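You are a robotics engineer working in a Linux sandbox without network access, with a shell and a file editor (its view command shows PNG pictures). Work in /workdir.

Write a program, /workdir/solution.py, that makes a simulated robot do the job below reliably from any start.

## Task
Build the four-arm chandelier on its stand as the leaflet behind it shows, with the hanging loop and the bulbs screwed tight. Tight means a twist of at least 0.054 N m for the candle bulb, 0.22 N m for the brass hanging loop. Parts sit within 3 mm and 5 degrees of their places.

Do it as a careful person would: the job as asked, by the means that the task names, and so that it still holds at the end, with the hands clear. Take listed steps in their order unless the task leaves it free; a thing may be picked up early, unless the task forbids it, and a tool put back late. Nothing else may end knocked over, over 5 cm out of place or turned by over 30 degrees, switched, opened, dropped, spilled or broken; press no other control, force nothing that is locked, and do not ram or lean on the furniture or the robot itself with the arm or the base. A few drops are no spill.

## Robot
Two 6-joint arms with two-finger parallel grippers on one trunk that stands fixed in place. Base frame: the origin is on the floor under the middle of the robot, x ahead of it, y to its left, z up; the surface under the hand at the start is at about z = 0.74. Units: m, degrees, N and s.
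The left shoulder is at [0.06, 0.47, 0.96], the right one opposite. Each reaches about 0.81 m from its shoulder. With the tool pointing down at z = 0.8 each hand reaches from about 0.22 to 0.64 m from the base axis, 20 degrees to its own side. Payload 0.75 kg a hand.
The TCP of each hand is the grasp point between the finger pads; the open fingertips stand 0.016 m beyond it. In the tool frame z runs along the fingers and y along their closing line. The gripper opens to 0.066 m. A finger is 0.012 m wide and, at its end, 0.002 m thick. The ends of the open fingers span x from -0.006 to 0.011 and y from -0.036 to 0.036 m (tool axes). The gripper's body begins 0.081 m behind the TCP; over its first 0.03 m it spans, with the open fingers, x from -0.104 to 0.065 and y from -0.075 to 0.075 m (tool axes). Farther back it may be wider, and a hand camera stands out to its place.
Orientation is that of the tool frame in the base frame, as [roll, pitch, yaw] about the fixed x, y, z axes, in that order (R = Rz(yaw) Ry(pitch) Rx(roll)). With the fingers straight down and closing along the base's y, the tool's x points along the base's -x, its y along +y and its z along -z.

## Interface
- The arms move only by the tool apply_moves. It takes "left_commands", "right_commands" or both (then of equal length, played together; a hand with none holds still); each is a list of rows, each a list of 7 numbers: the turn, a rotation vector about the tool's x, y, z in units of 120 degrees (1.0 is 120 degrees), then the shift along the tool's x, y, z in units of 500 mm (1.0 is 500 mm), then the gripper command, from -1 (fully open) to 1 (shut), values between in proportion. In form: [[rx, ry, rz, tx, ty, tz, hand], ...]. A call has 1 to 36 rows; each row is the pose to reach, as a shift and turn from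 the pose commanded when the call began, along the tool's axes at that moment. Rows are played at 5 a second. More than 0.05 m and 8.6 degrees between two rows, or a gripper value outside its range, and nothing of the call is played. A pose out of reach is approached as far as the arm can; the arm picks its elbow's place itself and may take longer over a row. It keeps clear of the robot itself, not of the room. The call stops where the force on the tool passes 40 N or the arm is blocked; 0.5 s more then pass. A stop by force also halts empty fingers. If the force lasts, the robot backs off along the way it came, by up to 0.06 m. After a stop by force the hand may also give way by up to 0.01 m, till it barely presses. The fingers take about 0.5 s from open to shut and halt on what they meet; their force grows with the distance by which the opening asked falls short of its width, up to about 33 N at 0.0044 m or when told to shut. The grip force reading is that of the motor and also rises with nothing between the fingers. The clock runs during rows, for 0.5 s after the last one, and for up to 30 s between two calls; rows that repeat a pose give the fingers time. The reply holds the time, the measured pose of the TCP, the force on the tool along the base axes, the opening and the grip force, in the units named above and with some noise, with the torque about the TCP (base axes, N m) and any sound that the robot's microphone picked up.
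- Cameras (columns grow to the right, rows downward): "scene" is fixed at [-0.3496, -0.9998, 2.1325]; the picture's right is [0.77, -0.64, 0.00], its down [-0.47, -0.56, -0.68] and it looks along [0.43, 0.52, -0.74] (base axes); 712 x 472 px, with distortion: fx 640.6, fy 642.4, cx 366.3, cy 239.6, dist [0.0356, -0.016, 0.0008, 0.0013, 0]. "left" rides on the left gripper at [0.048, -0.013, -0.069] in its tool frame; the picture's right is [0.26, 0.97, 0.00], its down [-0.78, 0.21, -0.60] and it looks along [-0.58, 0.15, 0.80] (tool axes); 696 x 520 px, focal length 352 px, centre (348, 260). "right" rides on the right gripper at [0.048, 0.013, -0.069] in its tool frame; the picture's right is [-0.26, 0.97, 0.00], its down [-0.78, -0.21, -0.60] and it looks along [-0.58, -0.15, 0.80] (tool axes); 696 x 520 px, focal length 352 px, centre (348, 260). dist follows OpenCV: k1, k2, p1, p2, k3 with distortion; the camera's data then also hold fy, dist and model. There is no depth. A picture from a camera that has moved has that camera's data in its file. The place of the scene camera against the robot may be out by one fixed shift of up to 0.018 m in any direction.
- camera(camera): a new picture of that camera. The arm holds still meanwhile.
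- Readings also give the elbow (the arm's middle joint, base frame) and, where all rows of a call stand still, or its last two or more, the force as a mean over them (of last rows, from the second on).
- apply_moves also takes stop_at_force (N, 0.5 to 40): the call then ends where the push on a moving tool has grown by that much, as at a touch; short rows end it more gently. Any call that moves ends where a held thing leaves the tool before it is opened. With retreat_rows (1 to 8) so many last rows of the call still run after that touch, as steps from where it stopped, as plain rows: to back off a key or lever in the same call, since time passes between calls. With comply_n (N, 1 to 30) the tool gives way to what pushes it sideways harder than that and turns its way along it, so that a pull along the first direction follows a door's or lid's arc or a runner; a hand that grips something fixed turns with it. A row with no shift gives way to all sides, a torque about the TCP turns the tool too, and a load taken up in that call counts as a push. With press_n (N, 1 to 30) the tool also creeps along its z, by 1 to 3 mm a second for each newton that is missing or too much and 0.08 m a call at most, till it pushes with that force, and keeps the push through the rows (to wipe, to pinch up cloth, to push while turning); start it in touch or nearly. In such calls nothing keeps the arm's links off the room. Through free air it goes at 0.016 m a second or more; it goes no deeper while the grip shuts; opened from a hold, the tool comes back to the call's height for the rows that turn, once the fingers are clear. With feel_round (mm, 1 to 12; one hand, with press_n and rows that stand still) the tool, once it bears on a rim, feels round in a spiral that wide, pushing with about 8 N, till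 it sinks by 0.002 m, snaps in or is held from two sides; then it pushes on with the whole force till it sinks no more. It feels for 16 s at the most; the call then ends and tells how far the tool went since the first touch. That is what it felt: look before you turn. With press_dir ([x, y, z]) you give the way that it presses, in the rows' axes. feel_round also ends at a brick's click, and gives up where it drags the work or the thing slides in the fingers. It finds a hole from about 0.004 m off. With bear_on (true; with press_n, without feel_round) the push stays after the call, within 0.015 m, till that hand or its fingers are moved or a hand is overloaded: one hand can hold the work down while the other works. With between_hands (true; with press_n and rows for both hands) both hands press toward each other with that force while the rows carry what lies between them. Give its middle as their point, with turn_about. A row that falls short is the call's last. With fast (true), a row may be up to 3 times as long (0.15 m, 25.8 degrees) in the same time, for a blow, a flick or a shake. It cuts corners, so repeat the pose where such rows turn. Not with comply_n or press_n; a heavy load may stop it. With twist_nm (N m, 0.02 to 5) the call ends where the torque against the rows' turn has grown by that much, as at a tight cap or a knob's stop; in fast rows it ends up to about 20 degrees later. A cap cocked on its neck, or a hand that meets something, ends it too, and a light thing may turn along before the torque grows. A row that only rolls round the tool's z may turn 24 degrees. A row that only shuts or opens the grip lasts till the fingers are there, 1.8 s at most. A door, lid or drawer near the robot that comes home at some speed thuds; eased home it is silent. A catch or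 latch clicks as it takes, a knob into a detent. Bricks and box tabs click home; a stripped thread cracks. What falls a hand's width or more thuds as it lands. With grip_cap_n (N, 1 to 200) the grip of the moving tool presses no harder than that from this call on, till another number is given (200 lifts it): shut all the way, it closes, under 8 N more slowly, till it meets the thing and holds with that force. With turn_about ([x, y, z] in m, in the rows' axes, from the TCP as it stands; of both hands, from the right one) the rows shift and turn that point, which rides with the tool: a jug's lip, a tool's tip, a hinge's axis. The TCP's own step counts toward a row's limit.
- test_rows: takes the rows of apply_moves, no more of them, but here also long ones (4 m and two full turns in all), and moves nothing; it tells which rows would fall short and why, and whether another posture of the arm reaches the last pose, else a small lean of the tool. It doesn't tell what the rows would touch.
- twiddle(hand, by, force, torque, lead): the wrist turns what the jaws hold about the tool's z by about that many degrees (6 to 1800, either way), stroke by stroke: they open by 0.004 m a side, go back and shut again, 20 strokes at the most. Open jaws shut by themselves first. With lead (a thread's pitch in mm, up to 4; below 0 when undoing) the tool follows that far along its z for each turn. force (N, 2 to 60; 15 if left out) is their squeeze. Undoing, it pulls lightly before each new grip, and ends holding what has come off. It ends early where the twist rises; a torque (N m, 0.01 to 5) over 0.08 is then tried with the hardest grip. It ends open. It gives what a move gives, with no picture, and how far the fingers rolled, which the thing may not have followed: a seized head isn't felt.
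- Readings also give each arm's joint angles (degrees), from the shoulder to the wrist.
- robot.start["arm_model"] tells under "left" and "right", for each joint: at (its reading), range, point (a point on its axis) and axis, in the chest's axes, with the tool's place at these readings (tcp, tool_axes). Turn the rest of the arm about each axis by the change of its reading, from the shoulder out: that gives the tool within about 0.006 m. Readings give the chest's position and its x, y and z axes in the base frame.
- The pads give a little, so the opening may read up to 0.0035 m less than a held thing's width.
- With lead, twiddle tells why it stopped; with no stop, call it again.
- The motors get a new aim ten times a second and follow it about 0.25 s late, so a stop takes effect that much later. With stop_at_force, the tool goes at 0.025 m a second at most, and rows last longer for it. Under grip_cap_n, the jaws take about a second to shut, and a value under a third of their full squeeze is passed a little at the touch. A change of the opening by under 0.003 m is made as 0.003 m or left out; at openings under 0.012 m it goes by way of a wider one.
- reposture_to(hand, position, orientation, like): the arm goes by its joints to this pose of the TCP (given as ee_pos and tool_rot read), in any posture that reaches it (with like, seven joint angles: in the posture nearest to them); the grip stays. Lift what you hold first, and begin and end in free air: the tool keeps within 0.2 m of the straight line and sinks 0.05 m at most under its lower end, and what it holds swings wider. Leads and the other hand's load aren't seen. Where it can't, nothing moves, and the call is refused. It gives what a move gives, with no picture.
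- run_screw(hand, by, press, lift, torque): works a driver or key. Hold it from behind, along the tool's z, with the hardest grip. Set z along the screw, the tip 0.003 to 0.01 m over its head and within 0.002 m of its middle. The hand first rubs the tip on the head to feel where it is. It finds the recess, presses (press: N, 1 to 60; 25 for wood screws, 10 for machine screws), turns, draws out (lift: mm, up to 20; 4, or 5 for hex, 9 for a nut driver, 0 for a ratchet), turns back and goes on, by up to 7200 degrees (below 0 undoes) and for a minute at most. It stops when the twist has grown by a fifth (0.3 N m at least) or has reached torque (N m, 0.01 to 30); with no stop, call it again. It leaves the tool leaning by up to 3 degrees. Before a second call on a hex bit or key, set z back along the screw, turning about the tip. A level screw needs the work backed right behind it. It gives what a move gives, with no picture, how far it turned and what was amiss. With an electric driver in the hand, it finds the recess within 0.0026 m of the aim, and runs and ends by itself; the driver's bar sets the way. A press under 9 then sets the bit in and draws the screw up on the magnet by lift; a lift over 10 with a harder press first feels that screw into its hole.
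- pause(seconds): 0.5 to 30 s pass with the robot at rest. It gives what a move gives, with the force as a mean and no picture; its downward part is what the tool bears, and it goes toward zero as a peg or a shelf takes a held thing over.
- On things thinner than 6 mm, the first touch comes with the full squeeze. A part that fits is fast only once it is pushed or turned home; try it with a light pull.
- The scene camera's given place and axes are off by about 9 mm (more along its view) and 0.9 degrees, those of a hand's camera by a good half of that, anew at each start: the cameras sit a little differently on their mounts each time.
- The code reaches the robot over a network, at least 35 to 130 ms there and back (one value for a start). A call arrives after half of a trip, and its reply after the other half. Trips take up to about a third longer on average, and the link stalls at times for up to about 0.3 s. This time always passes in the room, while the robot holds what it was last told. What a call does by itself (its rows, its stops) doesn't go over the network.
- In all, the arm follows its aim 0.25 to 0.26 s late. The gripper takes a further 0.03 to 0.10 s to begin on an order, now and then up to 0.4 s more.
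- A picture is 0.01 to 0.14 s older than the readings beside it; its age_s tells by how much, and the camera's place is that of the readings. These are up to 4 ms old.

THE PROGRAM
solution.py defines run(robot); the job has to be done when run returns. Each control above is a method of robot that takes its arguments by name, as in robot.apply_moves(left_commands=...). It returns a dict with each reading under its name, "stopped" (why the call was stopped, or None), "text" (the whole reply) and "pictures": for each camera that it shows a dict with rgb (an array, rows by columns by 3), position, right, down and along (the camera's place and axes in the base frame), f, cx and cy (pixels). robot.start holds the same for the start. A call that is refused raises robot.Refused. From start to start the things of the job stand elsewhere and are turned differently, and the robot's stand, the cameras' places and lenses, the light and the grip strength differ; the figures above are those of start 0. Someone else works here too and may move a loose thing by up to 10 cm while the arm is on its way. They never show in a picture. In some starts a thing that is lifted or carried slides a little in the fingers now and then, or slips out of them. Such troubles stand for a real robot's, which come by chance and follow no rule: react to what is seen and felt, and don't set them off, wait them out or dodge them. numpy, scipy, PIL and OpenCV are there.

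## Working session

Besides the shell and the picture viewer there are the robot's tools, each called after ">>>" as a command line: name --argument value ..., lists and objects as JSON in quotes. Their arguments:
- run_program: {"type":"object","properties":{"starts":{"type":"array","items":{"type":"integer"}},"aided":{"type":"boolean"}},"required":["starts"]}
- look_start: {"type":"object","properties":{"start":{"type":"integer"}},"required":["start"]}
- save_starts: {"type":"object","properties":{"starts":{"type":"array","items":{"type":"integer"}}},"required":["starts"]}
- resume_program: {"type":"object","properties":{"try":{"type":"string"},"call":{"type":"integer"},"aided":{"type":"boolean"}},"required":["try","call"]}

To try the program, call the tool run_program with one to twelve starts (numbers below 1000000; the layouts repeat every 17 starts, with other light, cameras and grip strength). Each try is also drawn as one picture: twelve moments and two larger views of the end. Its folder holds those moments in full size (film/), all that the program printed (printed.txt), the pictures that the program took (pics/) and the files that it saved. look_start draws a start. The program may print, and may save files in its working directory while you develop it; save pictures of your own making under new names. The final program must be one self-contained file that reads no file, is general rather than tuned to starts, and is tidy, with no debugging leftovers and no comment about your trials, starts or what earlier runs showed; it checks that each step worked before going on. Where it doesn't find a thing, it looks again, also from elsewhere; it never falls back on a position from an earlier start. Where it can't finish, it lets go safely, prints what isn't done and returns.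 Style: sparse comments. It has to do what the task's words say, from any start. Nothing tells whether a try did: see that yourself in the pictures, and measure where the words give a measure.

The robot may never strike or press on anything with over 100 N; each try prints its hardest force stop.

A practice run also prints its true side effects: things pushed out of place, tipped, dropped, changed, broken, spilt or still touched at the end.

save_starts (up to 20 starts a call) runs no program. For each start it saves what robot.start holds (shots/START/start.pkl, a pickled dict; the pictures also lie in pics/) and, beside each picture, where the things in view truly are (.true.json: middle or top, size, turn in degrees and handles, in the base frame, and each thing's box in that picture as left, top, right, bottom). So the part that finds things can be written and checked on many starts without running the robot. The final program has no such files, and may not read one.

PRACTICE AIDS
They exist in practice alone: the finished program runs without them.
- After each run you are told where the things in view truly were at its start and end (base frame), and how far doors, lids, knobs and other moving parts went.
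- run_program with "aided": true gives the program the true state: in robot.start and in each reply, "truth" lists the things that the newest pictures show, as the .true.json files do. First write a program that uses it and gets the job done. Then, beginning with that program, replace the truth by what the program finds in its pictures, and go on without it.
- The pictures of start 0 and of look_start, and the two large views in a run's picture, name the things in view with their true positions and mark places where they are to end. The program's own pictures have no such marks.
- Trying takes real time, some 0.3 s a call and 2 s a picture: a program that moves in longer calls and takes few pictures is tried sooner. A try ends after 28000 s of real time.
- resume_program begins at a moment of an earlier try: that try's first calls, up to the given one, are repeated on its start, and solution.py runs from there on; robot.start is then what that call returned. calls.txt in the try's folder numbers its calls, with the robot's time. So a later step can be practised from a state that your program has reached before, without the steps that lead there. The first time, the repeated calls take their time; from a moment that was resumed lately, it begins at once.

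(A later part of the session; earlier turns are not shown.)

```bash
cd /workdir && wc dev/s??_*.py && cat dev/s85_job.py
```

```text
    86    299   2178 dev/s00_head.py
   201   1089   9269 dev/s10_solids.py
    64    522   3912 dev/s15_parts.py
    48    350   2303 dev/s20_kin.py
    95    653   4853 dev/s30_pic.py
   374   1909  16489 dev/s40_world.py
   326   2283  18302 dev/s50_find.py
   161   1009   8197 dev/s60_hand.py
   228   1748  12354 dev/s70_plan.py
   468   2875  24855 dev/s80_job.py
   470   3007  26295 dev/s85_job.py
  2521  15744 129007 total


class Job(Handling):
    """Decides what to do next, from where the parts are."""

    def __init__(self, robot):
        super().__init__(robot)
        self.fitted, self.berth, self.seats, self.faults = {}, None, {}, []
        arms = [part for part in self.world.parts if part.kind == "arm"]
        for kind, (point, top) in SEATS.items():
            T, entry = pose(np.array(point) * MM), (top - point[2]) * MM
            if kind == "arm":
                self.seats[kind] = [Place(self.body, pose(R=rz(a)) @ T, entry, True) for a in (0, 90, 180, 270)]
            else:
                self.seats[kind] = [Place(parent, T, entry, True) for parent in (arms if point[0] else [self.body])]

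    def loose(self):
        return [part for part in self.world.things(self.tray, self.body) if part not in self.fitted]

    def ghosts(self, kind):
        """The chandelier as it will be when parts of this kind are fitted, and the way of the body to its berth."""
        B, found = self.body.pose(), []
        bodies = [B if self.within_reach() else spun(B, B[:3, 3], self.facing(B[:3, 3]))]
        if self.berth is not None:
            found = [("body", pose(point)) for point in np.linspace(B[:3, 3], self.berth, 5)]
            bodies = [pose(self.berth, rz(a) @ B[:3, :3]) for a in (0, 45)]
        for B, name in product(bodies, list(SEATS)[:list(SEATS).index(kind) + 1]):
            for k, seat in enumerate(self.seats[name]):
                found.append((name, B @ (seat.T if seat.parent is self.body else self.seats["arm"][k].T @ seat.T)))
        return found

    def spots(self, part, room, rest):
        """Free places where a part can rest for a while, upright or not, and how cramped they are."""
        step = 0.045 if rest or part.kind == "arm" else 0.0225
        points = np.vstack([grid((-0.135, -0.36), (0.14, 0.3), step),
                            grid((-0.14, -0.52), (0.09, -0.425), step) + UP * (TABLE - TRAY)])
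        R = rests(part.kind)[rest]
        low = pose(-UP * (part.shape.hull @ R[2]).min() - R @ part.shape.middle * [1, 1, 0], R) if rest else np.eye(4)
        T = (pose(points)[:, None] @ twins("pan")[::3 if rest else 24] @ low).reshape(-1, 4, 4)
        X = apply(self.tray.pose() @ T, part.shape.studs)
        places = [Place(self.tray, t) for t in T[np.ptp(self.world.ground(X), axis=1) == 0]]
        if part.kind == "bulb" and not rest:
            places += [Place(self.tray, pose((x * MM, -0.3353, 0)), 14.5 * MM) for x in COLUMNS]
        if part.kind == "arm" and not rest:
            places = [Place(self.tray, pose((x * MM, 0.36, 0), rz(-90)), 17 * MM) for x in COLUMNS]
        T, entries = np.array([place.pose() for place in places]), np.array([place.entry for place in places])
        column = np.hstack([apply(T, part.shape.studs) + UP * h for h in (3 * MM, 0.04)])
        gaps = room.gap(column + np.outer(entries, UP)[:, None], 0.0)
        bare = self.room(room.hand, without=self.world.parts, snug=[]).gap(column + UP * 2 * MM, 4 * MM) > 0
        cost = 1 - ramp(gaps, 0.008, 0.025) + (entries == 0) * (part.kind == "bulb") * 1.5
        good = (gaps > 0.008) & (bare | (entries > 0)) & (norm(T[:, :3, 3] - part.pose()[:3, 3]) > 0.015)
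        return [place for place, ok in zip(places, good) if ok], cost[good]

    def direct(self, hand, part, holds, widths, seats):
        room = self.room(hand, without=[part], snug=[self.body, *self.fitted])
        costs, ways = room.puts(part.kind, holds, widths, seats)
        costs += 2.5 * (hand is self.left and part.kind == "arm")
        return costs.min(1), [partial(self.fit, hand, *ways[k]) for k in costs.argmin(1)]

    def wanted(self, hand, part, seats):
        """What it costs to fit a part with each of its grips."""
        holds, widths = grips(part.kind)
        cost = unease(part.kind, holds)
        easy = cost < 1.5
        if seats:
            cost[easy] = self.direct(hand, part, holds[easy], widths[easy], seats)[0]
        return np.where(easy, cost, np.inf)

    def relay(self, hand, part, holds, widths, seats, rest=0, any_grip=False):
        """Putting a part down where it can be taken better: by the right hand, or an arm by the left."""
        kind, taker = part.kind, self.left if part.kind == "arm" else self.right
        later = self.room(taker, without=[part], snug=[], ghosts=self.ghosts(kind))
        now = self.room(hand, without=[part], snug=[])
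        spots, cramped = self.spots(part, later, rest)
        wanted = self.wanted(self.right, part, seats)
        if kind == "arm":
            wanted = passes(kind, *grips(kind), wanted)[0].min((1, 2))
        if any_grip:
            wanted = np.minimum(wanted, 1 + (lean(grips(kind)[0] @ pose(R=DOWN)) / 45).clip(0, 2) ** 2)
        usable = np.isfinite(wanted)
        best, moves = np.full(len(holds), np.inf), [None] * len(holds)
        if not spots or not usable.any():
            return best, moves

        def costs(chosen, collide):
            places = [spots[k] for k in chosen]
            T = np.array([place.pose() for place in places])
            takes = later.takes(kind, *(a[usable] for a in grips(kind)), T, collide)[0].min(2) + wanted[usable]
            puts, ways = now.puts(kind, holds, widths, places, collide)
            value = takes.min(1) + cramped[chosen] + norm(T[:, :3, 3] - part.pose()[:3, 3])
            return puts.reshape(len(holds), len(places), -1) + value[:, None], ways

        centres = np.array([spot.pose()[:3, 3] for spot in spots])
        rough = np.concatenate([costs(k, False)[0].min((0, 2)) for k in np.array_split(range(len(spots)), len(spots) // 10 + 1)])
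        rough += 2 * (1 - ramp(norm(centres - (self.body.pose()[:3, 3] if self.berth is None else self.berth)), 0.14, 0.24))
        for count in range(16):
            if np.isinf(rough.min()) or count >= 3 and best.min() < 1.5 + count / 4:
                break
            k = rough.argmin()
            rough += 0.5 * (norm(centres - centres[k]) < 0.04)
            rough[k] = np.inf
            cost, ways = costs([k], True)
            for i in np.flatnonzero(cost.min((1, 2)) < best):
                best[i], moves[i] = cost[i].min(), partial(self.put, hand, *ways[cost[i].argmin()])
        return best, moves

    def handover(self, hand, part, holds, widths, seats):
        wanted = self.wanted(self.right, part, seats)
        if hand is self.right:
            wanted = passes(part.kind, *grips(part.kind), wanted)[0].min((1, 2)) + 2
            wanted = np.minimum(wanted, self.wanted(self.left, part, seats))
        costs, G = passes(part.kind, holds, widths, wanted)
        return costs.min((1, 2)), [partial(self.meet, hand, cost.ravel(), G.reshape(-1, 4, 4), seats) for cost in costs]

    def choose(self, part, offers, seats):
        """The cheapest next move; offers give for each hand the costs, holds and widths that are to be had."""
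        tiers = [(0, self.direct), (0.6 if part.kind == "arm" else 7, self.handover)] if seats else []
        tiers += [(6 if part.kind == "arm" else 3, self.relay), (8, partial(self.relay, any_grip=True))]
        tiers += [(9, partial(self.relay, rest=k, any_grip=True)) for k in range(1, len(rests(part.kind)))]
        tiers.sort(key=lambda tier: tier[0])
        best = (np.inf, None, None, None)
        for (toll, tier), (hand, (costs, holds, widths)) in product(tiers, offers.items()):
            k = np.flatnonzero(costs + toll + 0.5 < best[0])
            if len(k):
                onward, moves = tier(hand, part, holds[k], widths[k], seats)
                total = costs[k] + onward + toll
                if total.min() < best[0]:
                    best = total.min(), hand, k[total.argmin()], moves[total.argmin()]
        return best

    def fetch(self, parts, seats, hands=None):
        """Picks up that one of the parts which is easiest to take on from there; False if none can be."""
        best = (np.inf,)
        for part in sorted(parts, key=lambda part: norm(part.middle() - self.body.middle())):
            (holds, widths), offers, poses = grips(part.kind), {}, {}
            for hand in hands or self.hands[::-1]:
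                room = self.room(hand, snug=[part], partner=bool(hand.partner.load))
                costs, G = room.takes(part.kind, holds, widths, levelled(part.kind, part.pose()))
                offers[hand], poses[hand] = (costs.min(1), holds, widths), G[np.arange(len(G)), costs.argmin(1)]
            cost, hand, k, move = self.choose(part, offers, seats)
            if cost < best[0]:
                best = cost, hand, part, poses[hand][k], widths[k]
                note("plan", part.kind, hand.side, "cost", cost, "take", offers[hand][0][k], "grip", k, move.func.__name__)
            if best[0] < (4 if part.kind == "arm" else 2.5):
                break
        if np.isfinite(best[0]):
            self.pick(*best[1:])
        return np.isfinite(best[0])

    def deliver(self, hand, seats):
        part = hand.load
        offer = np.zeros(1), inv(part.value)[None], np.array([hand.load_width + 1.5 * MM])
        hand.tries += 1
        cost, _, _, move = self.choose(part, {hand: offer}, seats if hand.tries <= 4 else [])
        note("deliver", part.kind, hand.side, cost, move and move.func.__name__)
        if move is None or hand.tries > 6:
            self.set_down(hand)
            raise Trouble(f"the {part.kind} cannot be brought to its place as it is held")
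        move()

    def fit(self, hand, place, twin, drop):
        part = hand.load
        if not self.put(hand, place, twin, drop):
            if part.kind == "arm":
                raise Trouble("the arm does not go home")
            self.faults.append(f"a {part.kind} does not go home")
        self.fitted[part] = place

    def meet(self, giver, costs, G, seats):
        """Holds the load out where the other hand can take it, and has it taken."""
        part, taker, count = giver.load, giver.partner, 3000
        chosen = np.argsort(costs)[:min(8, np.isfinite(costs).sum())]
        tilts = self.rng.normal(size=(count, 3)) * [1, 1, 0] * self.rng.choice([0.05, 0.3, 1.5], (count, 1))
        R = Rotation.from_rotvec(tilts).as_matrix() @ rz(self.rng.uniform(0, 360, count))
        T = pose(self.rng.uniform((0.32, -0.1, 0.84), (0.52, 0.25, 1.0), (count, 3)) - R @ part.shape.middle, R)
        total, picks = 4 * (T[:, 2, 3] - TRAY) + lean(T) / 60 + self.brink(T, part), np.arange(count)
        for collide in (False, True):
            P, Q = T[picks] @ inv(part.value), T[picks, None] @ G[chosen]
            cost = total[picks] + self.room(giver).effort([P, backed(P, 0.04)], giver.width + SPARE, 0.0, collide)
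            slopes = np.where(lean(Q @ pose(R=DOWN)) < 75, costs[chosen], np.inf)
            cost += self.room(taker, without=[part]).effort([Q, backed(Q, 0.05)], OPEN, slopes, collide).min(1)
            X = apply(T[picks], part.shape.studs)
            for weight, points in ((3, X), (0.5, X * [1, 1, 0] + UP * (TRAY + 0.025))):
                cost += weight * (1 - ramp(self.room(giver).gap(points, 0.0), 0.01, 0.025))
            picks, least = picks[np.argsort(cost)[:150]], cost.min()
        note("meet", least, T[picks[0], :3, 3], lean(T[picks[0]]))
        if np.isinf(least):
            raise Trouble("the hands cannot meet")
        self.travel(giver, T[picks[0]] @ inv(part.value))
        self.watch(giver)
        if not self.fetch([part], seats, [taker]):
            raise Trouble(f"the other hand cannot take the {part.kind}")

    def holder(self):
        return next((hand for hand in self.hands if hand.load), None)

    def persist(self, step, done, attempts):
        """Repeats a step until its aim is reached."""
        for _ in range(attempts):
            try:
                if not self.body.known:
                    self.seek(["body"], 3)
                if not self.body.known:
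                    raise Hopeless("the body is nowhere to be seen")
                if done():
                    return True
                step()
            except Trouble as trouble:
                print(f"Trying again: {trouble}.")
        return self.body.known and done()

    def set_aside(self, part):
        start = part.pose()[:3, 3]

        def step():
            if self.holder():
                self.deliver(self.holder(), [])
            elif not part.known:
                self.seek([part.kind], 0)
            elif not self.fetch([part], []):
                part.lose()
                self.seek([part.kind], 0)
                raise Trouble(f"the {part.kind} cannot be moved out of the way")

        self.persist(step, lambda: part.known and part.parent is self.tray and norm(part.pose()[:3, 3] - start) > 0.012, 5)
        if self.holder():
            self.set_down(self.holder())

    def stretch(self, points):
        """How hard it is for the right hand to stand upright over sockets at these points."""
        points = points * [1, 1, 0] + UP * (TRAY + 0.225)
        return ((45 - self.right.joints_for(upright("right", points))[..., 2]).clip(0) / 10) ** 2

    def sockets(self, B):
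        return apply(B, np.array([apply(seat.T, SOCKET) for seat in self.seats["arm"]]))

    def in_the_way(self, part, goals):
        start, X = self.body.pose()[:3, 3], apply(part.pose(), part.shape.studs)[:, None] * [1, 1, 0] + UP * TRAY
        along = np.clip(((X - start) * (goals - start)).sum(-1) / norm(goals - start).clip(MM) ** 2, 0, 1)
        return norm(X - start - along[..., None] * (goals - start)).min(0) < BASE + 0.014

    def choose_berth(self):
        start = self.body.pose()[:3, 3]
        goals = apply(self.tray.pose(), grid((-0.118, -0.19), (0.06, 0.1)))
        outward = unit((goals - SHOULDER["right"]) * [1, 1, 0])
        pegs = self.room(self.right, without=self.world.parts, snug=[])
        cost = np.where(pegs.gap(goals[:, None] + Lathe.ring(60) * (BASE + 5 * MM) + UP * 5 * MM, 2 * MM) > 0, 0, np.inf)
        cost += self.stretch(goals + 0.105 * outward) + 3 * norm(goals - start)
        cost += self.overhang(goals)
        for part in self.loose():
            crowding = 1 - ramp(norm((goals - part.middle())[:, :2]), 0.12, 0.22)
            cost += 0.4 * np.maximum(self.in_the_way(part, goals), crowding)
        note("berth", goals[cost.argmin()], "from", start, "cost", cost.min())
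        return goals[cost.argmin()]

    def facing(self, centre):
        """The turn of the body, when it stands here, after which no socket points away from the right shoulder."""
        return wrap(heading(centre - SHOULDER["right"]) + 45 - heading(self.body.pose()[:, 0]), 90)

    def berthed(self):
        B = self.body.pose()
        return self.stretch(self.sockets(spun(B, B[:3, 3], self.facing(B[:3, 3])))).max() < 0.3

    def within_reach(self):
        return self.stretch(self.sockets(self.body.pose())).max() < (0.4 if self.count("arm") < 4 else 1)

    def cover(self, B, part):
        """How much the chandelier at these poses is in the way of picking up a part, from 0 to 1."""
        centre, socket = (norm((X - part.middle())[..., :2]) for X in (B[..., :3, 3], self.sockets(B)))
        return 1 - (ramp(centre, 0.08, 0.18) + ramp(socket.min(-1), 0.02, 0.12)) / 2

    def overhang(self, centres):
        return ((BASE - self.world.tray_edge(centres)[0]).clip(0) / 0.02) ** 2

    def haul(self, hand, part, moves):
        """The cost of gripping the chandelier by a part and making the moves with it, and the grip."""
        built, (holds, widths) = [self.body, *self.fitted], grips(part.kind)
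        cost, G = self.room(hand, snug=built).takes(part.kind, holds, widths, part.pose())
        cost += ((62 - hand.joints_for(G)[..., 2]).clip(0) / 10) ** 2 + unease(part.kind, holds)[:, None]
        stages = [move @ G for move in moves] + [backed(moves[-1] @ G, 0.03)]
        cost = self.room(hand, without=built).effort(stages, gape(part.kind, widths[:, None]), cost)
        hold, twin = np.unravel_index(cost.argmin(), cost.shape)
        return cost.min(), G[hold, twin], widths[hold]

    def bring_body(self):
        """Slides the body, too heavy to lift, to where the right hand reaches straight down to all four sockets."""
        self.berth = self.choose_berth()
        for part in self.loose() * 2:
            if part.known and self.in_the_way(part, self.berth[None])[0]:
                self.set_aside(part)
        B, berth, self.berth = self.body.pose(), self.berth, None
        angle = self.facing(berth)
        motion, best = np.r_[berth - B[:3, 3], UP * angle * DEG], (np.inf,)

        def moves(share, count):
            return np.array([nudged(B, motion * share * (k + 1) / count) @ inv(B) for k in range(count)])

        for hand, share in product(self.hands, (1, 0.5)):
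            cost, G, width = self.haul(hand, self.body, moves(share, 4))
            best = min(best, (cost + 8 * (1 - share), hand, G, width, share), key=lambda entry: entry[0])
        if np.isinf(best[0]):
            raise Trouble("the body cannot be reached")
        _, hand, G, width, share = best
        note("drag", best[0], hand.side, lean(G @ pose(R=DOWN)), "turn", angle, "yaw to be", heading(B[:, 0]) + angle)
        self.grasp(hand, self.body, G, width)
        B = pose(self.body.pose()[:3, 3])
        path = moves(share, int(norm(motion[:3]) / 0.006 + abs(angle) / 4) + 1) @ hand.pose()
        if hand.follow(hand.joints_for(path), learn=False):
            lag = (path[-1] - hand.pose())[:3, 3] * [1, 1, 0]
            note("lag", lag)
            hand.play([shifted(hand.command, lag * min(0.8, 0.015 / norm(lag).clip(MM)) * k / 3) for k in (1, 2, 3, 3)])
        self.body.put(pose(self.body.pose()[:3, 3] * [1, 1, 0] + UP * TRAY), spread(3, 3))
        self.let_go(hand)
        self.body.lose()

    def judge(self, B, covered):
        """How ill the chandelier would stand at these poses."""
        cost = self.stretch(self.sockets(B)).max(1) + self.overhang(B[:, :3, 3])
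        return cost + sum(self.cover(B, part) * (20 if part is covered else 0.5) for part in self.loose())

    def plan_shove(self, covered):
        """The best way to move the chandelier within reach, or off a covered part: by which hand, part and grip."""
        B, best = self.body.pose(), (np.inf,)
        tops = {arm: part for part in self.fitted for arm in part.carriers() if arm.kind == "arm"}
        options = [(part, partial(trailed, B[:3, 3], unit(arm.pose()[:3, 0] * [1, 1, 0]), angle, pull * MM))
                   for (arm, part), angle, pull in product(tops.items(), range(-45, 46, 9), range(-40, 41, 20))
                   if part.kind != "bulb" and (angle or pull)]
        bare = not self.count("plate")
        if bare:
            options += [(self.body, partial(trailed, B[:3, 3], way, 0, pull * MM))
                        for way, pull in product(Lathe.ring(16), (12, 24, 36))]
        ends = np.array([moves(1.0) @ B for _, moves in options] + [B])
        cost = self.judge(ends, covered)
        if bare:
            cost[:-1] = np.minimum(cost, self.judge(pose(B[:3, 3], ends[:, :3, :3]), covered) + 0.8)[:-1]
        inside = self.world.tray_edge(ends[:, :3, 3])[0]
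        cost += np.where(inside < min(inside[-1], BASE / 2), np.inf, 5 * norm(ends[:, :3, 3] - B[:3, 3]))
        room = self.room(self.right, without=[self.body, *self.fitted])
        rim = B[:3, 3] + Lathe.ring(60) * (BASE + 4 * MM) + UP * 5 * MM
        studs = np.vstack([apply(part.pose(), part.shape.studs) for part in self.fitted] + [rim])
        radii = np.r_[np.full(len(studs) - len(rim), 5 * MM), np.zeros(len(rim))]
        for k in np.argsort(cost):
            if cost[k] > min(cost[-1] - 0.1, best[0] - 0.4):
                break
            part, moves = options[k]
            gaps = room.gap(apply(moves(np.linspace(0, 1, 9)), studs), radii)
            for hand in self.hands * bool(gaps.min() > min(gaps[0] - MM, 3 * MM)):
                effort, G, width = self.haul(hand, part, moves(np.linspace(0.25, 1.1, 4)))
                best = min(best, (cost[k] + effort / 3, hand, part, G, width, moves), key=lambda entry: entry[0])
        if np.isinf(best[0]):
            raise Trouble("the chandelier cannot be moved")
        note("swing", best[0], best[1].side, best[2].kind, "turn", *best[5].args[2:], "from", heading(B[:, 0]), "at", B[:3, 3], "was", cost[-1], "to", (best[5](1.0) @ B)[:3, 3], "stretch", self.stretch(self.sockets(best[5](1.0) @ B)).max(), "over", self.overhang((best[5](1.0) @ B)[:3, 3]))
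        return best[1:]

    def shove(self, covered=None):
        """Drags the chandelier by the end of an arm, since its round stem turns in the fingers."""
        hand, part, G, width, moves = self.plan_shove(covered)
        rest, parent = part.value, part.parent
        try:
            self.grasp(hand, part, G, width)
            start, B = hand.pose(), self.body.pose()
            length = norm((moves(1.0) @ start - start)[:3, 3])
            path = moves(np.linspace(0, 1 + SLACK / length, int(length / 0.004) + 3)) @ shifted(start, -1.5 * MM * UP)
            hand.follow(hand.joints_for(path[1:]), learn=False)
        finally:
            if part is not self.body:
                part.put(rest, spread(0.6, 0.5), parent)
        move = hand.pose() @ inv(start)
        self.body.put(pose((*(move @ B)[:2, 3], TRAY), rz(heading(move[:, 0]) + heading(B[:, 0]))), spread((3, 3, 1), 0.5))
        self.body.loosen(spread(0, (0, 0, 10)), hand.pose()[:3, 3])
        for part in self.fitted:
            part.loosen(spread(0.4, (0.4, 0.4, 1)))
        self.let_go(hand)
        for option in islice(self.viewpoints(self.body.middle()), 2):
            view = self.view_from(*option)
            self.world.absorb(view)
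            note("swung", self.body.pose()[:3, 3], heading(self.body.pose()[:, 0]))
            if not self.locate(view):
                self.body.lose()
                break

    def align(self):
        if self.fitted and not self.within_reach():
            self.persist(self.shove, self.within_reach, 3)
            self.make_room()

    def make_room(self):
        """Moves away the parts that could not be picked up from under or beside the growing chandelier."""
        for part in sorted(self.loose(), key=lambda part: norm(part.middle() - self.body.middle())):
            if part.known and part.kind != "arm" and norm((part.middle() - self.body.middle())[:2]) < 0.25:
                ghosts = self.ghosts(part.kind)
                T = levelled(part.kind, part.pose())
                others = [other for other in self.loose() if list(SEATS).index(other.kind) < list(SEATS).index(part.kind)]
                costs = [self.room(hand, without=others, snug=[part], ghosts=ghosts).takes(part.kind, *grips(part.kind), T)[0]
                         for hand in self.hands]
                rises, margin = ((LIFT,), 3 * MM) if part.kind == "bulb" else ((0.02, 0.05), 8 * MM)
                column = np.vstack([apply(T, part.shape.studs) + UP * rise for rise in rises])
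                gap = self.room(self.right, without=self.world.things(), snug=[], ghosts=ghosts).gap(column, 0.0)
                note("room", part.kind, np.min(costs), gap)
                if np.min(costs) > 2 or gap < margin:
                    self.set_aside(part)

    def uncover(self, part):
        """Clears the way to a part that cannot be picked up."""
        gaps = {other: norm(other.middle() - part.middle()) for other in self.loose() if other.kind not in (part.kind, "arm")}
        crowded = min(gaps.values(), default=1) < 0.1
        if self.fitted and self.cover(self.body.pose(), part) > (self.rng.uniform(0.05, 0.5) if crowded else 0.05):
            self.shove(part)
            self.set_aside(part)
            self.align()
        elif crowded:
            self.set_aside(min(gaps, key=gaps.get))

    def mount(self, kind):
        seats = [seat for seat in self.seats[kind] if seat not in self.fitted.values()]
        parts = [part for part in self.loose() if part.kind == kind]
        if self.holder():
            self.deliver(self.holder(), seats if self.holder().load.kind == kind else [])
        elif not parts:
            self.seek([kind], 3)
            if not any(part.kind == kind for part in self.loose()):
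                raise Hopeless(f"the next {kind} is nowhere to be seen")
        elif not self.fetch(parts, seats):
            with suppress(Trouble):
                self.uncover(parts[self.rng.integers(len(parts))])
            for part in parts:
                part.lose()
            raise Trouble(f"no {kind} can be picked up")

    def count(self, kind):
        return sum(part.kind == kind for part in self.fitted)

    def prepare(self):
        if not self.tray.known:
            self.survey()
        self.seek(list(COUNTS), 1)
        holders = apply(self.tray.pose(), np.array([(x * MM, 0.36, 0) for x in COLUMNS]))
        for part in self.loose():
            if part.kind == "arm" and lean(part.pose()) < 30 and norm(holders - part.pose()[:3, 3]).min() > 0.012:
                self.set_aside(part)
        self.persist(self.bring_body, self.berthed, 4)
        self.make_room()

    def assemble(self):
        for kind in SEATS:
            for count in range(COUNTS[kind]):
                self.align()
                if not self.persist(partial(self.mount, kind), lambda: self.count(kind) > count, 14):
                    raise Hopeless(f"the next {kind} cannot be fitted")

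    def finish(self):
        for hand in sorted(self.hands, key=lambda hand: hand.load is None):
            for step in (partial(self.deliver, seats=[]), self.set_down, self.park):
                try:
                    if hand.load or step == self.park:
                        step(hand)
                except Trouble as trouble:
                    print(f"While clearing away: {trouble}.")
        self.faults += [f"{COUNTS[kind] - self.count(kind)} x {kind} not fitted" for kind in SEATS if self.count(kind) < COUNTS[kind]]
        print("Not done: " + "; ".join(self.faults) + "." if self.faults else "The chandelier is built.")


def run(robot):
    job = Job(robot)
    try:
        job.prepare()
        job.assemble()
    except (Hopeless, Trouble, robot.Refused) as trouble:
        print(f"Giving up: {trouble}.")
    job.finish()
```

```bash
cd /workdir && cat dev/s00_head.py dev/s80_job.py
```

```text
"""Assembles the four-arm chandelier with two arms and their hand cameras."""
import weakref
from contextlib import suppress
from functools import cached_property, lru_cache, partial, reduce
from itertools import islice, product, zip_longest

import cv2
import numpy as np
from scipy import ndimage
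from scipy.interpolate import CubicSpline
from scipy.optimize import minimize
from scipy.spatial import ConvexHull, cKDTree
from scipy.spatial.transform import Rotation

DEBUG = False
MM = 0.001
DEG = np.pi / 180
UP = np.array([0.0, 0.0, 1.0])


# ---------------------------------------------------------------- poses

def about_axis(k, degrees):
    R, i, j = np.zeros(np.shape(degrees) + (3, 3)), (k + 1) % 3, (k + 2) % 3
    c, s = np.cos(np.multiply(degrees, DEG)), np.sin(np.multiply(degrees, DEG))
    R[..., k, k], R[..., i, i], R[..., j, j], R[..., j, i], R[..., i, j] = 1, c, c, s, -s
    return R


rx, ry, rz = (partial(about_axis, k) for k in range(3))


def turn(vector):
    return cv2.Rodrigues(np.asarray(vector, float))[0]


def turn_vector(R):
    return Rotation.from_matrix(R).as_rotvec()


def pose(p=(0, 0, 0), R=np.eye(3)):
    T = np.zeros(np.broadcast_shapes(np.shape(p)[:-1], R.shape[:-2]) + (4, 4))
    T[..., :3, :3], T[..., :3, 3], T[..., 3, 3] = R, p, 1
    return T


def inv(T):
    return np.linalg.inv(T)


def apply(T, points):
    return points @ T[..., :3, :3].swapaxes(-1, -2) + (T[:3, 3] if T.ndim == 2 else T[..., None, :3, 3])


def nudged(T, twist):
    """T shifted by twist[:3] and turned about its own origin by twist[3:]."""
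    return pose(T[..., :3, 3] + twist[:3], turn(twist[3:]) @ T[..., :3, :3])


def shifted(T, shift):
    return pose(T[..., :3, 3] + shift, T[..., :3, :3])


def twist_between(A, B):
    return np.r_[B[:3, 3] - A[:3, 3], turn_vector(B[:3, :3] @ A[:3, :3].T)]


def norm(v):
    return np.sqrt((v * v).sum(-1))


def unit(v):
    return v / np.maximum(norm(v), 1e-12)[..., None]


def heading(v):
    return np.arctan2(v[..., 1], v[..., 0]) / DEG


def wrap(angle, period=360.0):
    return (angle + period / 2) % period - period / 2


def lean(T):
    return np.arccos(np.clip(T[..., 2, 2], -1, 1)) / DEG



# ---------------------------------------------------------------- the job

# In the leaflet's order: where a part rests in the frame of the body or an arm, and the height of its guide's top.
SEATS = {"arm": ((29, 0, 64.4), 87.3), "plate": ((0, 0, 87.7), 193), "baluster": ((0, 0, 99.7), 193),
         "bead": ((0, 0, 151.7), 193), "loop": ((0, 0, 189.4), 193), "pan": ((91.1, 0, 38.4), 83.4),
         "sleeve": ((91.1, 0, 41.3), 83.4), "bulb": ((91.1, 0, 70.9), 83.4)}
THREAD = 7.8 * MM
SQUEEZE = {"bulb": 15}
# Degrees run in briskly, degrees a step from there on, the rise of the twist that ends a stroke, and the reading
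# at which a part is tight with room for the wrist's friction.
TWISTS = {"loop": (1700, 5, 0.12, 0.38), "bulb": (980, 2.5, 0.06, 0.2)}
# An arm goes in with its socket high and against the outer wall of its slot: the other way round it wedges.
PITCH, OUTWARD = 1.5, 0.8 * MM
# The radius of the stand, how far behind its middle it turns when dragged by an arm, and the play of that arm.
BASE, TRAIL, SLACK = 76 * MM, 49 * MM, 5 * MM
# Places of the tool with their yaw and tilt, from which the whole tray and the table round it are seen.
SURVEY = {"left": [((0.42, 0.40, 1.04), -80, -5), ((0.30, 0.30, 1.05), 0, -5), ((0.46, 0.30, 1.04), 10, 0),
                   ((0.36, 0.12, 1.03), 60, -10), ((0.42, 0.10, 1.02), -20, 10), ((0.30, 0.05, 1.04), -10, -5)],
          "right": [((0.42, -0.50, 1.04), 80, -8), ((0.30, -0.42, 1.05), -5, -5), ((0.48, -0.40, 1.04), 0, 0),
                    ((0.40, -0.22, 1.03), -65, -10), ((0.45, -0.16, 1.02), 20, 12), ((0.30, -0.13, 1.05), 10, -5)]}


def note(*words):
    pass


def upright(side, points):
    """Poses of the tool that point straight down and face away from the shoulder."""
    return pose(points, rz(heading(points - SHOULDER[side])) @ DOWN)


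def trailed(centre, outward, angle, pull, shares):
    """Stages of the motion with which the chandelier follows the end of an arm."""
    return spun(pose(np.multiply.outer(shares, outward * pull)), centre - TRAIL * outward, angle * shares)


def grid(low, high, step=5 * MM):
    return np.mgrid[low[0]:high[0]:step, low[1]:high[1]:step, 0:1].reshape(3, -1).T


class Eyes:
    """Moves the hands through free air and keeps the world up to date."""

    def __init__(self, robot):
        self.world = World()
        self.body, self.tray = self.world.body, self.world.tray
        self.left, self.right = self.hands = [Hand(robot, self.world.belief, side) for side in SHOULDER]
        self.left.partner, self.right.partner = self.right, self.left
        self.rng = np.random.default_rng(0)
        self.home = {h: upright(h.side, np.array([0.25, -0.42 * MIRROR[h.side], 1.06])) for h in self.hands}

    def room(self, hand, **options):
        return Room(self.world, hand, **options)

    def travel(self, hand, T):
        if not hand.partner.load and T is not self.home[hand]:
            self.park(hand.partner)
        if not hand.exact:
            hand.anchor()
        goal = hand.joints_for(T)
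        path = self.room(hand, partner=True).route(goal)
        if path is None:
            self.withdraw(hand)
            path = self.room(hand, partner=True).route(goal)
        if path is None or not hand.follow(path):
            hand.shunned.append(goal)
            self.withdraw(hand)
            raise Trouble("the way is blocked")
        self.feel(hand)

    def park(self, hand):
        if norm(twist_between(hand.pose(), self.home[hand])[:3]) > 0.05:
            self.travel(hand, self.home[hand])

    def withdraw(self, hand):
        """Backs out of a tight place along the freest straight line."""
        T = hand.pose()
        inward = unit((SHOULDER[hand.side] - T[:3, 3]) * [1, 1, 0])
        ways = unit(np.array([-T[:3, 2], UP - T[:3, 2], UP, inward / 2 - T[:3, 2], inward + UP, inward, -T[:3, 0], T[:3, 0]]))
        steps = np.vstack([ways * length for length in (0.05, 0.03, 0.012)])
        q = hand.joints_for(shifted(T, steps[:, None] * np.linspace(0.1, 1, 8)[:, None]))
        gaps = self.room(hand, partner=True).gap(*hand.balls(q, hand.width, hand.load))
        cost = ((1 - gaps / 0.008).clip(0) ** 2).max(1) - 15 * gaps[:, -1] + np.arange(len(steps)) * 0.04
        hand.slide(shifted(T, steps[(cost + np.minimum(strain(q).max(1) / 5, 9)).argmin()]), 0.015, learn=False)

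    def feel(self, hand):
        if hand.load and hand.width < max(hand.load_width - 4 * MM, hand.load_width / 2):
            part, hand.load = hand.load, None
            part.lose()
            hand.jaws(hand.gape)
            raise Trouble(f"the {part.kind} slipped out of the fingers")

    def viewpoints(self, point, distances=(0.25, 0.33)):
        """Hands and poses from which a point is seen, each from another side."""
        turns = (rz(np.arange(0, 360, 20))[:, None] @ ry(np.arange(-30, 16, 15)) @ DOWN).reshape(-1, 3, 3)
        options, costs, sights = [], [], []
        for hand, distance in product(self.hands, distances):
            if not hand.load:
                sight = turns @ unit(np.array([-0.42, -0.11 * MIRROR[hand.side], 0.9]))
                T = pose(point - sight * distance - turns @ hand.mount[:3, 3], turns)
                room = self.room(hand, partner=bool(hand.partner.load))
                blocked = room.gap(point - sight[:, None] * np.linspace(0.06, distance, 20)[:, None], 0.0) < 0.01
                costs.append(room.effort([T], OPEN, blocked + 3 * distance + 2 * norm(T[:, :3, 3] - hand.pose()[:3, 3])))
                options += [(hand, t) for t in T]
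                sights.append(sight)
        costs, sights = np.concatenate(costs), np.vstack(sights)
        costs += self.rng.random(len(costs)) * 0.3
        while np.isfinite(costs.min()):
            best = costs.argmin()
            yield options[best]
            costs += 3 * ramp(sights @ sights[best], 0.8, 1)

    def view_from(self, hand, T):
        hand.asked = OPEN
        self.travel(hand, T)
        return hand.look()

    def find(self, views, points):
        """Looks for all parts that are not known; what is found shows better where the cameras were."""
        known, doubtful = None, [part for part in self.world.parts if not part.known and part.kind in RIVALS]
        for attempt in range(3):
            if known != self.world.things():
                known = self.world.things()
                for view in views:
                    self.world.absorb(view)
                for part in doubtful * (attempt == 1):
                    part.known = False
                Finder(self.world, views).find(self.world.parts, points)

    def survey(self, jitter=0.0):
        views = {hand: [] for hand in self.hands}
        for hand in self.hands:
            for point, yaw, tilt in SURVEY[hand.side]:
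                stray = self.rng.normal(size=3) * jitter
                T = pose(point + stray * [0.03, 0.03, 0], rz(yaw + 25 * stray[2]) @ ry(-tilt) @ DOWN)
                if not hand.load and self.room(hand).effort([T[None]], OPEN)[0] < 4:
                    views[hand].append(self.view_from(hand, T))
        ordered = [view for pair in zip_longest(*views.values()) for view in pair if view]
        if not self.tray.known:
            self.tray.put(pose((0.48, -0.07, TRAY)), spread((50, 40, 0.01), (0.001, 0.001, 1.5)))
            for hand in self.hands:
                hand.cast = colour_cast(views[hand])
            for view in ordered:
                self.world.absorb(view, tray_hint(view, self.tray))
            for view in ordered:
                self.world.absorb(view)
        self.find(ordered, apply(self.tray.pose(), grid((-0.21, -0.56), (0.29, 0.5))))

    def seek(self, kinds, surveys):
        """Looks for the parts of these kinds that are not known: round their last places, then everywhere."""
        def missing():
            return [part for part in self.world.parts if not part.known and part.kind in kinds]

        for part in missing():
            for reach in (0.12, 0.2):
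                if not part.known and part.last is not None:
                    point = part.last * [1, 1, 0] + UP * (TRAY + (0.09 if part is self.body else 0.02))
                    views = [self.view_from(*option) for option in islice(self.viewpoints(point), 3)]
                    self.find(views, point + grid((-reach, -reach), (reach, reach)))
            part.confirmed = part.known
        for _ in range(surveys):
            if missing():
                self.survey(1.0)


class Handling(Eyes):
    """Takes parts and puts them down, watching each step."""

    def grasp(self, hand, part, G, width):
        hold, giver = inv(part.pose()) @ G, part.parent if part.parent in self.hands else None
        hand.asked = hand.gape = gape(part.kind, width)
        self.travel(hand, backed(G, 0.045))
        plays = [spread(1, 1.5), spread(4, 5)] if giver else [spread((1.5, 1.5, 0), (0, 0, 2)), spread((8, 8, 0), (0, 0, 10))]
        view = hand.look()
        support = self.world.spot(view, part, plays)
        moved, G = twist_between(G, part.pose() @ hold), part.pose() @ hold
        note("grasp", part.kind, "support", support, "moved", moved)
        if giver:
            self.feel(giver)
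        elif support < (0.25 if part.confirmed else 0.4):
            part.lose()
            raise Trouble(f"the {part.kind} is not where it was")
        elif part.kind in RIVALS and self.body not in part.carriers():
            self.identify(view, part)
        if norm(moved[:3]) > 8 * MM:
            raise Trouble(f"the {part.kind} has moved")
        if norm(twist_between(hand.pose(), backed(G, 0.045))[:3]) > 4 * MM:
            hand.slide(backed(G, 0.03))
        hand.slide(backed(G, 0.009), 0.012)
        miss = hand.settle(G, 0.8 * MM, way=G[:3, 2])
        if miss < 5 * MM:
            hand.jaws(0, grip_cap_n=SQUEEZE.get(part.kind, 200))
        note("shut", miss, "width", hand.width, "for", width)
        if miss >= 5 * MM or not -4.5 * MM < hand.width - width < 2 * MM:
            hand.shunned.append(hand.q)
            hand.jaws(hand.gape)
            self.withdraw(hand)
            if not giver:
                part.lose()
            raise Trouble(f"the {part.kind} was not gripped well")
        lag = (inv(hand.pose()) @ G)[:3, 3] * [1, 0, 1]
        part.put(shifted(inv(hold), lag), spread(0.1, 0.1), hand)
        part.loosen(spread((1, 0.25, 1), (0.7, 1.5, 1.5)), np.zeros(3))
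        hand.load, hand.load_width, hand.tries, part.confirmed = part, hand.width, 0, False
        if giver:
            self.let_go(giver)
            self.park(giver)

    def identify(self, view, part):
        """Makes sure from close by that a pan has not been taken for the plate, or the other way round."""
        part.known = False
        finder = Finder(self.world, [view])
        score, T = finder.polished(part.kind, part.pose())
        part.known = True
        if finder.lead(part.kind, T, score) < (0 if part.confirmed else 0.25 if part.kind == "plate" else 0.1):
            for other in self.world.things():
                if other.kind in RIVALS and self.body not in other.carriers():
                    other.lose()
            raise Trouble(f"what was taken for a {part.kind} is something else")

    def pick(self, hand, part, G, width):
        from_ground = part.parent not in self.hands
        self.grasp(hand, part, G, width)
        start = hand.pose()
        if from_ground and not hand.slide(shifted(start, UP * LIFT), 0.007):
            self.feel(hand)
            hand.slide(start, learn=False)
            hand.shunned.append(hand.q)
            self.abandon(hand)
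            raise Trouble(f"the {part.kind} is stuck")
        self.watch(hand)

    def watch(self, hand):
        """Finds how the load lies in the fingers, also after it has slid."""
        self.feel(hand)
        part, before, view = hand.load, hand.load.value, hand.look()
        plays = [spread((0.4, 0.05, 0.4), (0.2, 0.8, 0.6)), spread((3, 0.3, 4), (1, 8, 5)), spread((4, 0.5, 5), (8, 30, 25))]
        support = self.world.spot(view, part, plays, np.zeros(3))
        note("watch", part.kind, support, twist_between(before, part.value))
        if support < 0.2:
            part.value = before
            self.set_down(hand)
            raise Trouble(f"the {part.kind} is not recognised in the fingers")
        if part.kind == "arm" and hand.load_width < 0.01 and norm(twist_between(before, part.value)[3:]) > 10 * DEG:
            self.set_down(hand)
            raise Trouble("the arm swings in the fingers")
        return view

    def locate(self, view):
        """Follows the chandelier if it has been pushed; False if it is not to be seen near its place."""
        witnesses = [part for part in self.world.things() if part.kind == "arm" and part.parent is self.body] or [self.body]
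        plays = [spread((3, 3, 0), (0, 0, 4)), spread((12, 12, 0), (0, 0, 15))]
        note("locate", view.agreement(witnesses))
        return view.agreement(witnesses) > 0.45 or self.world.spot(view, self.body, plays, witnesses=witnesses) >= UNSEEN

    def sight(self, hand, place):
        """Looks at the load and at where it is to go."""
        before = hand.load.value
        if place.final:
            self.body.loosen(spread((0.3, 0.3, 0), (0, 0, 0.4)))
        view = self.watch(hand)
        if place.final and not self.locate(view):
            self.body.lose()
            raise Trouble("the body is not where it was")
        if norm(twist_between(before, hand.load.value) / spread(8, 8)) > 1:
            self.distrust(hand)
            raise Trouble(f"the {hand.load.kind} has slid in the fingers")

    def distrust(self, hand):
        """Has a load put down and gripped anew, unless it is one that does not stand by itself."""
        if hand.load.kind not in ("arm", "bulb"):
            hand.tries = max(hand.tries, 4)

    def brink(self, T, part):
        """How likely a part that falls from these poses is to leave the tray."""
        return 1.5 * (1 - ramp(self.world.tray_edge(apply(T, part.shape.middle[None])[..., 0, :])[0], -0.01, 0.1))

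    def let_go(self, hand):
        hand.load, hand.asked, hand.way = None, min(hand.gape + 0.5 * MM, OPEN), np.zeros(6)
        hand.follow([hand.q] * 3, learn=False)
        self.withdraw(hand)

    def set_down(self, hand):
        """Lowers a load, however it lies in the fingers, onto the freest spot within reach."""
        part, room = hand.load, self.room(hand, snug=[], partner=True)
        studs = apply(part.value, part.shape.studs)
        now = hand.pose()
        tilts = np.concatenate([ry(np.array([-45, 0, 45])) @ DOWN, now[None, :3, :3]])
        turns = pose(R=rz(np.arange(0, 360, 45))[:, None] @ tilts).reshape(-1, 4, 4)
        X = apply(turns, np.vstack([studs, UP * 0.018]))
        feet = np.c_[X[..., :2].mean(1), X[..., 2].min(1) - 3 * MM]
        T = shifted(turns, apply(self.tray.pose(), grid((-0.12, -0.36), (0.13, 0.3), 0.04))[:, None] - feet)
        cost = 6 * (1 - ramp(room.gap(apply(T, studs), 0.0), 0, 0.025)) + 30 * (X[..., 2].mean(1) - feet[:, 2])
        cost += norm(turn_vector(turns[:, :3, :3] @ now[:3, :3].T)) + 3 * norm(T[..., :3, 3] - now[:3, 3])
        cost = room.effort([T, shifted(T, UP * 0.04)], hand.width + SPARE, cost + self.brink(T @ part.value, part))
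        note("set down", part.kind, cost.min())
        if np.isfinite(cost.min()):
            T = T.reshape(-1, 4, 4)[cost.argmin()]
            self.travel(hand, shifted(T, UP * 0.04))
            hand.slide(shifted(T, -4 * MM * UP), learn=False, stop_at_force=20)
        self.abandon(hand)

    def abandon(self, hand):
        hand.load.attach(None)
        hand.load.lose()
        self.let_go(hand)

    def put(self, hand, place, twin, drop):
        """Puts the load in a place and sees that it is there, taking hold again if it has not gone home."""
        part, place = hand.load, Place(place.parent, place.T @ twin, place.entry, place.final)
        self.travel(hand, place.tool(part, place.entry + HOVER))
        self.sight(hand, place)
        hold, width = inv(part.value), hand.load_width + 1.5 * MM
        for attempt in range(3):
            if attempt:
                costs, G = self.room(hand).takes(part.kind, hold[None], np.array([width]), part.pose(), False)
                if np.isinf(costs.min()):
                    break
                self.grasp(hand, part, G[0, costs.argmin()], width)
            if place.entry:
                self.insert(hand, place)
            else:
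                hand.slide(place.tool(part, 4 * MM))
            hand.slide(place.tool(part, drop - 3 * MM), 7 * MM, learn=False)
            self.feel(hand)
            note("down", part.kind, "height", place.height(part), "drop", drop)
            if place.final and part.kind in SCREWS:
                return self.screw(hand, place)
            part.put(place.T, spread(0.1, 0.1), place.parent)
            self.let_go(hand)
            if self.standoff(hand, part, place) < (2.5 if place.final and part.kind == "arm" else 8) * MM:
                if place.final and part.kind != "arm":
                    part.put(place.T, spread(0.6, 0.5), place.parent)
                return True
        return False

    def insert(self, hand, place):
        """Tries until the load is seen to be on its guide, and an arm to be home."""
        part, arm = hand.load, hand.load.kind == "arm"
        probe = max(place.entry - (0.007 if arm else 0.011), -0.005)
        for attempt in range(10 if part.kind in ("arm", "bulb") else 6):
            if place.height(part) > place.entry:
                hand.slide(place.tool(part, place.entry + 8 * MM, PITCH * arm))
                self.sight(hand, place)
                aside = place.pose()[:3, 0] * OUTWARD * arm + rz(137 * attempt) @ [MM * (attempt > 1), 0, 0]
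                above = shifted(place.tool(part, place.entry + 3 * MM, PITCH * arm), aside)
                miss = hand.settle(above, 0.35 * MM, tip=part.value[:3, 3])
                if miss > 6 * MM:
                    break
                hand.slide(shifted(hand.pose(), UP * (probe - place.height(part))), 3.5 * MM, learn=False)
                note("probe", part.kind, attempt, "miss", miss, "depth", place.entry - place.height(part),
                     "off", (inv(place.pose()) @ part.pose())[:2, 3], "w", hand.width - hand.load_width)
            if self.seat(hand, place) if arm else self.sunk(hand, place)[0] > min(4 * MM, place.entry / 2):
                return
            hand.slide(shifted(hand.pose(), UP * (place.entry + HOVER - place.height(part))), learn=False)
            if arm and self.sunk(hand, place)[0] > 2.5 * MM:
                return
            part.loosen(spread((1, 0.3, 1.5), (0.7, 3, 2)), np.zeros(3))
            if place.final:
                place.parent.loosen(spread(0.4, 0.2))
        hand.shunned.append(hand.q)
        self.distrust(hand)
        if place.final:
            self.body.lose()
        raise Trouble(f"the {part.kind} does not go on")

    def seat(self, hand, place):
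        """Pushes an arm down step by step, lifting its socket where it droops; the last of the way it falls."""
        pitch, last, enough = PITCH, 0.0, place.entry - (1.8 if place.final else 7) * MM
        for _ in range(7):
            depth, droop = self.sunk(hand, place)
            if not 2.5 * MM < depth < enough or 0.014 < depth < last + 1.5 * MM:
                return depth > 2.5 * MM
            pitch, last = min(pitch + max(droop, 0), 6), depth
            height = max(place.entry - depth - 0.01, -3 * MM)
            hand.slide(shifted(place.tool(hand.load, height, pitch), place.pose()[:3, 0] * OUTWARD), 4 * MM, learn=False)
        return last > 9 * MM

    def sunk(self, hand, place):
        """How far the load is on its guide and how it droops; pressed, it gives way in the fingers."""
        self.feel(hand)
        belief, part = self.world.belief, hand.load
        before = belief.state()
        belief.blur(hand.ids[18:], spread(1, 0.3))
        support = self.world.spot(hand.look(), part, [spread((1, 0.3, 1.5), (3, 3, 2)), spread((3, 1, 4), (8, 8, 6))], np.zeros(3))
        depth, droop = place.entry - place.height(part), (place.pose() - part.pose())[2, 0] / DEG
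        note("sunk", part.kind, support, "depth", depth, "droop", droop, "off", (inv(place.pose()) @ part.pose())[:2, 3], "w", hand.width - hand.load_width)
        belief.restore(before)
        return depth * (support > 0.25), droop

    def standoff(self, hand, part, place):
        """How high above its place a part that was let go is seen."""
        rest, views = part.value, self.viewpoints(part.middle(), (0.16, 0.22))
        plays = [spread((0.5, 0.5, 4), (1, 1, 2)), spread((2, 2, 8), (4, 4, 20))]
        if not place.entry:
            plays = [spread((1, 1, 0.3), (1, 1, 4)), spread((6, 6, 0.5), (2, 2, 20))]
        for view in (self.view_from(*next(views)) if attempt else hand.look() for attempt in range(3)):
            part.put(rest, spread(0.1, 0.1), place.parent)
            support = self.world.spot(view, part, plays)
            miss = apply(part.value, part.shape.middle) - apply(rest, part.shape.middle)
            note("rests", part.kind, support, twist_between(rest, part.value))
            steady = not place.final or self.locate(view)
            if support > 0.38 and (not place.entry or norm(miss[:2]) < 4 * MM and miss[2] > -6 * MM):
                if not steady:
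                    self.body.lose()
                return miss[2]
        part.lose()
        raise Trouble(f"the {part.kind} is not where it was put")

    def screw(self, hand, place):
        """Starts the load on its thread with one wide turn, tightens it and sees that it sits there."""
        part, angles = hand.load, np.arange(8, 310, 8)
        sinking = -UP * (2 * MM + angles[:, None] / 360 * SCREWS[part.kind])
        path = hand.joints_for(shifted(spun(hand.pose(), place.pose()[:3, 3], -angles), sinking))
        path = path[np.cumsum(np.isinf(strain(path))) == 0]
        hand.follow(path, learn=False)
        self.feel(hand)
        hand.load = None
        part.put(place.T, spread(0.5, 0.5), place.parent)
        tight = self.tighten(hand, part.kind, place, 8.0 * len(path))
        rest = place.T @ pose(-UP * THREAD, rz(heading(place.pose()[:3, :3].T @ hand.pose()[:3, 0])))
        part.put(rest, spread(0.1, 0.1), place.parent)
        self.body.loosen(spread((2, 2, 0), (0, 0, 4)))
        self.let_go(hand)
        if tight:
            view = hand.look()
            self.world.spot(view, part, [spread(0.5, (0.5, 0.5, 8))])
            if not self.locate(view):
                self.body.lose()
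        else:
            self.standoff(hand, part, place)
        return tight

    def tighten(self, hand, kind, place, turned):
        """Strokes of the wrist alone, with the tool on the thread's axis, until the twist is reached."""
        brisk, step, rise, tight = TWISTS[kind]
        holds, widths = grips(kind)
        level, width = holds[unease(kind, holds).argmin(), 2, 3] - 2 * MM, widths[unease(kind, holds).argmin()]
        for stroke in range(24):
            hand.jaws(max(width + 0.015, 0.05))
            point = place.pose()[:3, 3] + UP * (level - min(turned / 360 * SCREWS[kind], THREAD))
            if not stroke or norm(point - hand.pose()[:3, 3]) > 2.5 * MM:
                with suppress(Trouble):
                    hand.settle(pose(point, rz(heading(-hand.pose()[:, 0])) @ DOWN), 0.7 * MM)
            roll = MIRROR[hand.side] * hand.q[5]
            back = 180 * ((roll + 165) // 180) if kind == "loop" else roll + 155
            hand.roll(-back)
            hand.jaws(0, grip_cap_n=SQUEEZE.get(kind, 200))
            if not -6 * MM < hand.width - width < 4 * MM:
                note("regrip width", hand.width)
                break
            if turned > brisk + 360:
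                hand.slide(shifted(hand.pose(), -2 * MM * UP), learn=False)
            start, angle = hand.q[5], 158 - roll + back
            fast = np.clip(brisk - turned, 0, angle)
            free = all(hand.roll(span, pace, twist_nm=rise) for span, pace in ((fast, 20), (angle - fast, step)) if span > 1)
            turned += abs(hand.q[5] - start)
            note("stroke", stroke, "turned", turned, "twist", hand.twist, "free", free, "off", (hand.pose()[:3, 3] - point) * 1000)
            readings = [hand.twist]
            while (not free or readings[-1] > 0.7 * tight) and abs(hand.q[5]) < 165 and len(readings) < 12:
                hand.roll(step, rest=3)
                readings.append(hand.twist)
                note("  step", hand.twist, "lag", inverse(hand.side, hand.command)[5] - hand.q[5], "q5", hand.q[5], hand.width)
                if np.mean(readings[-2:]) > tight:
                    return True
        return False
```

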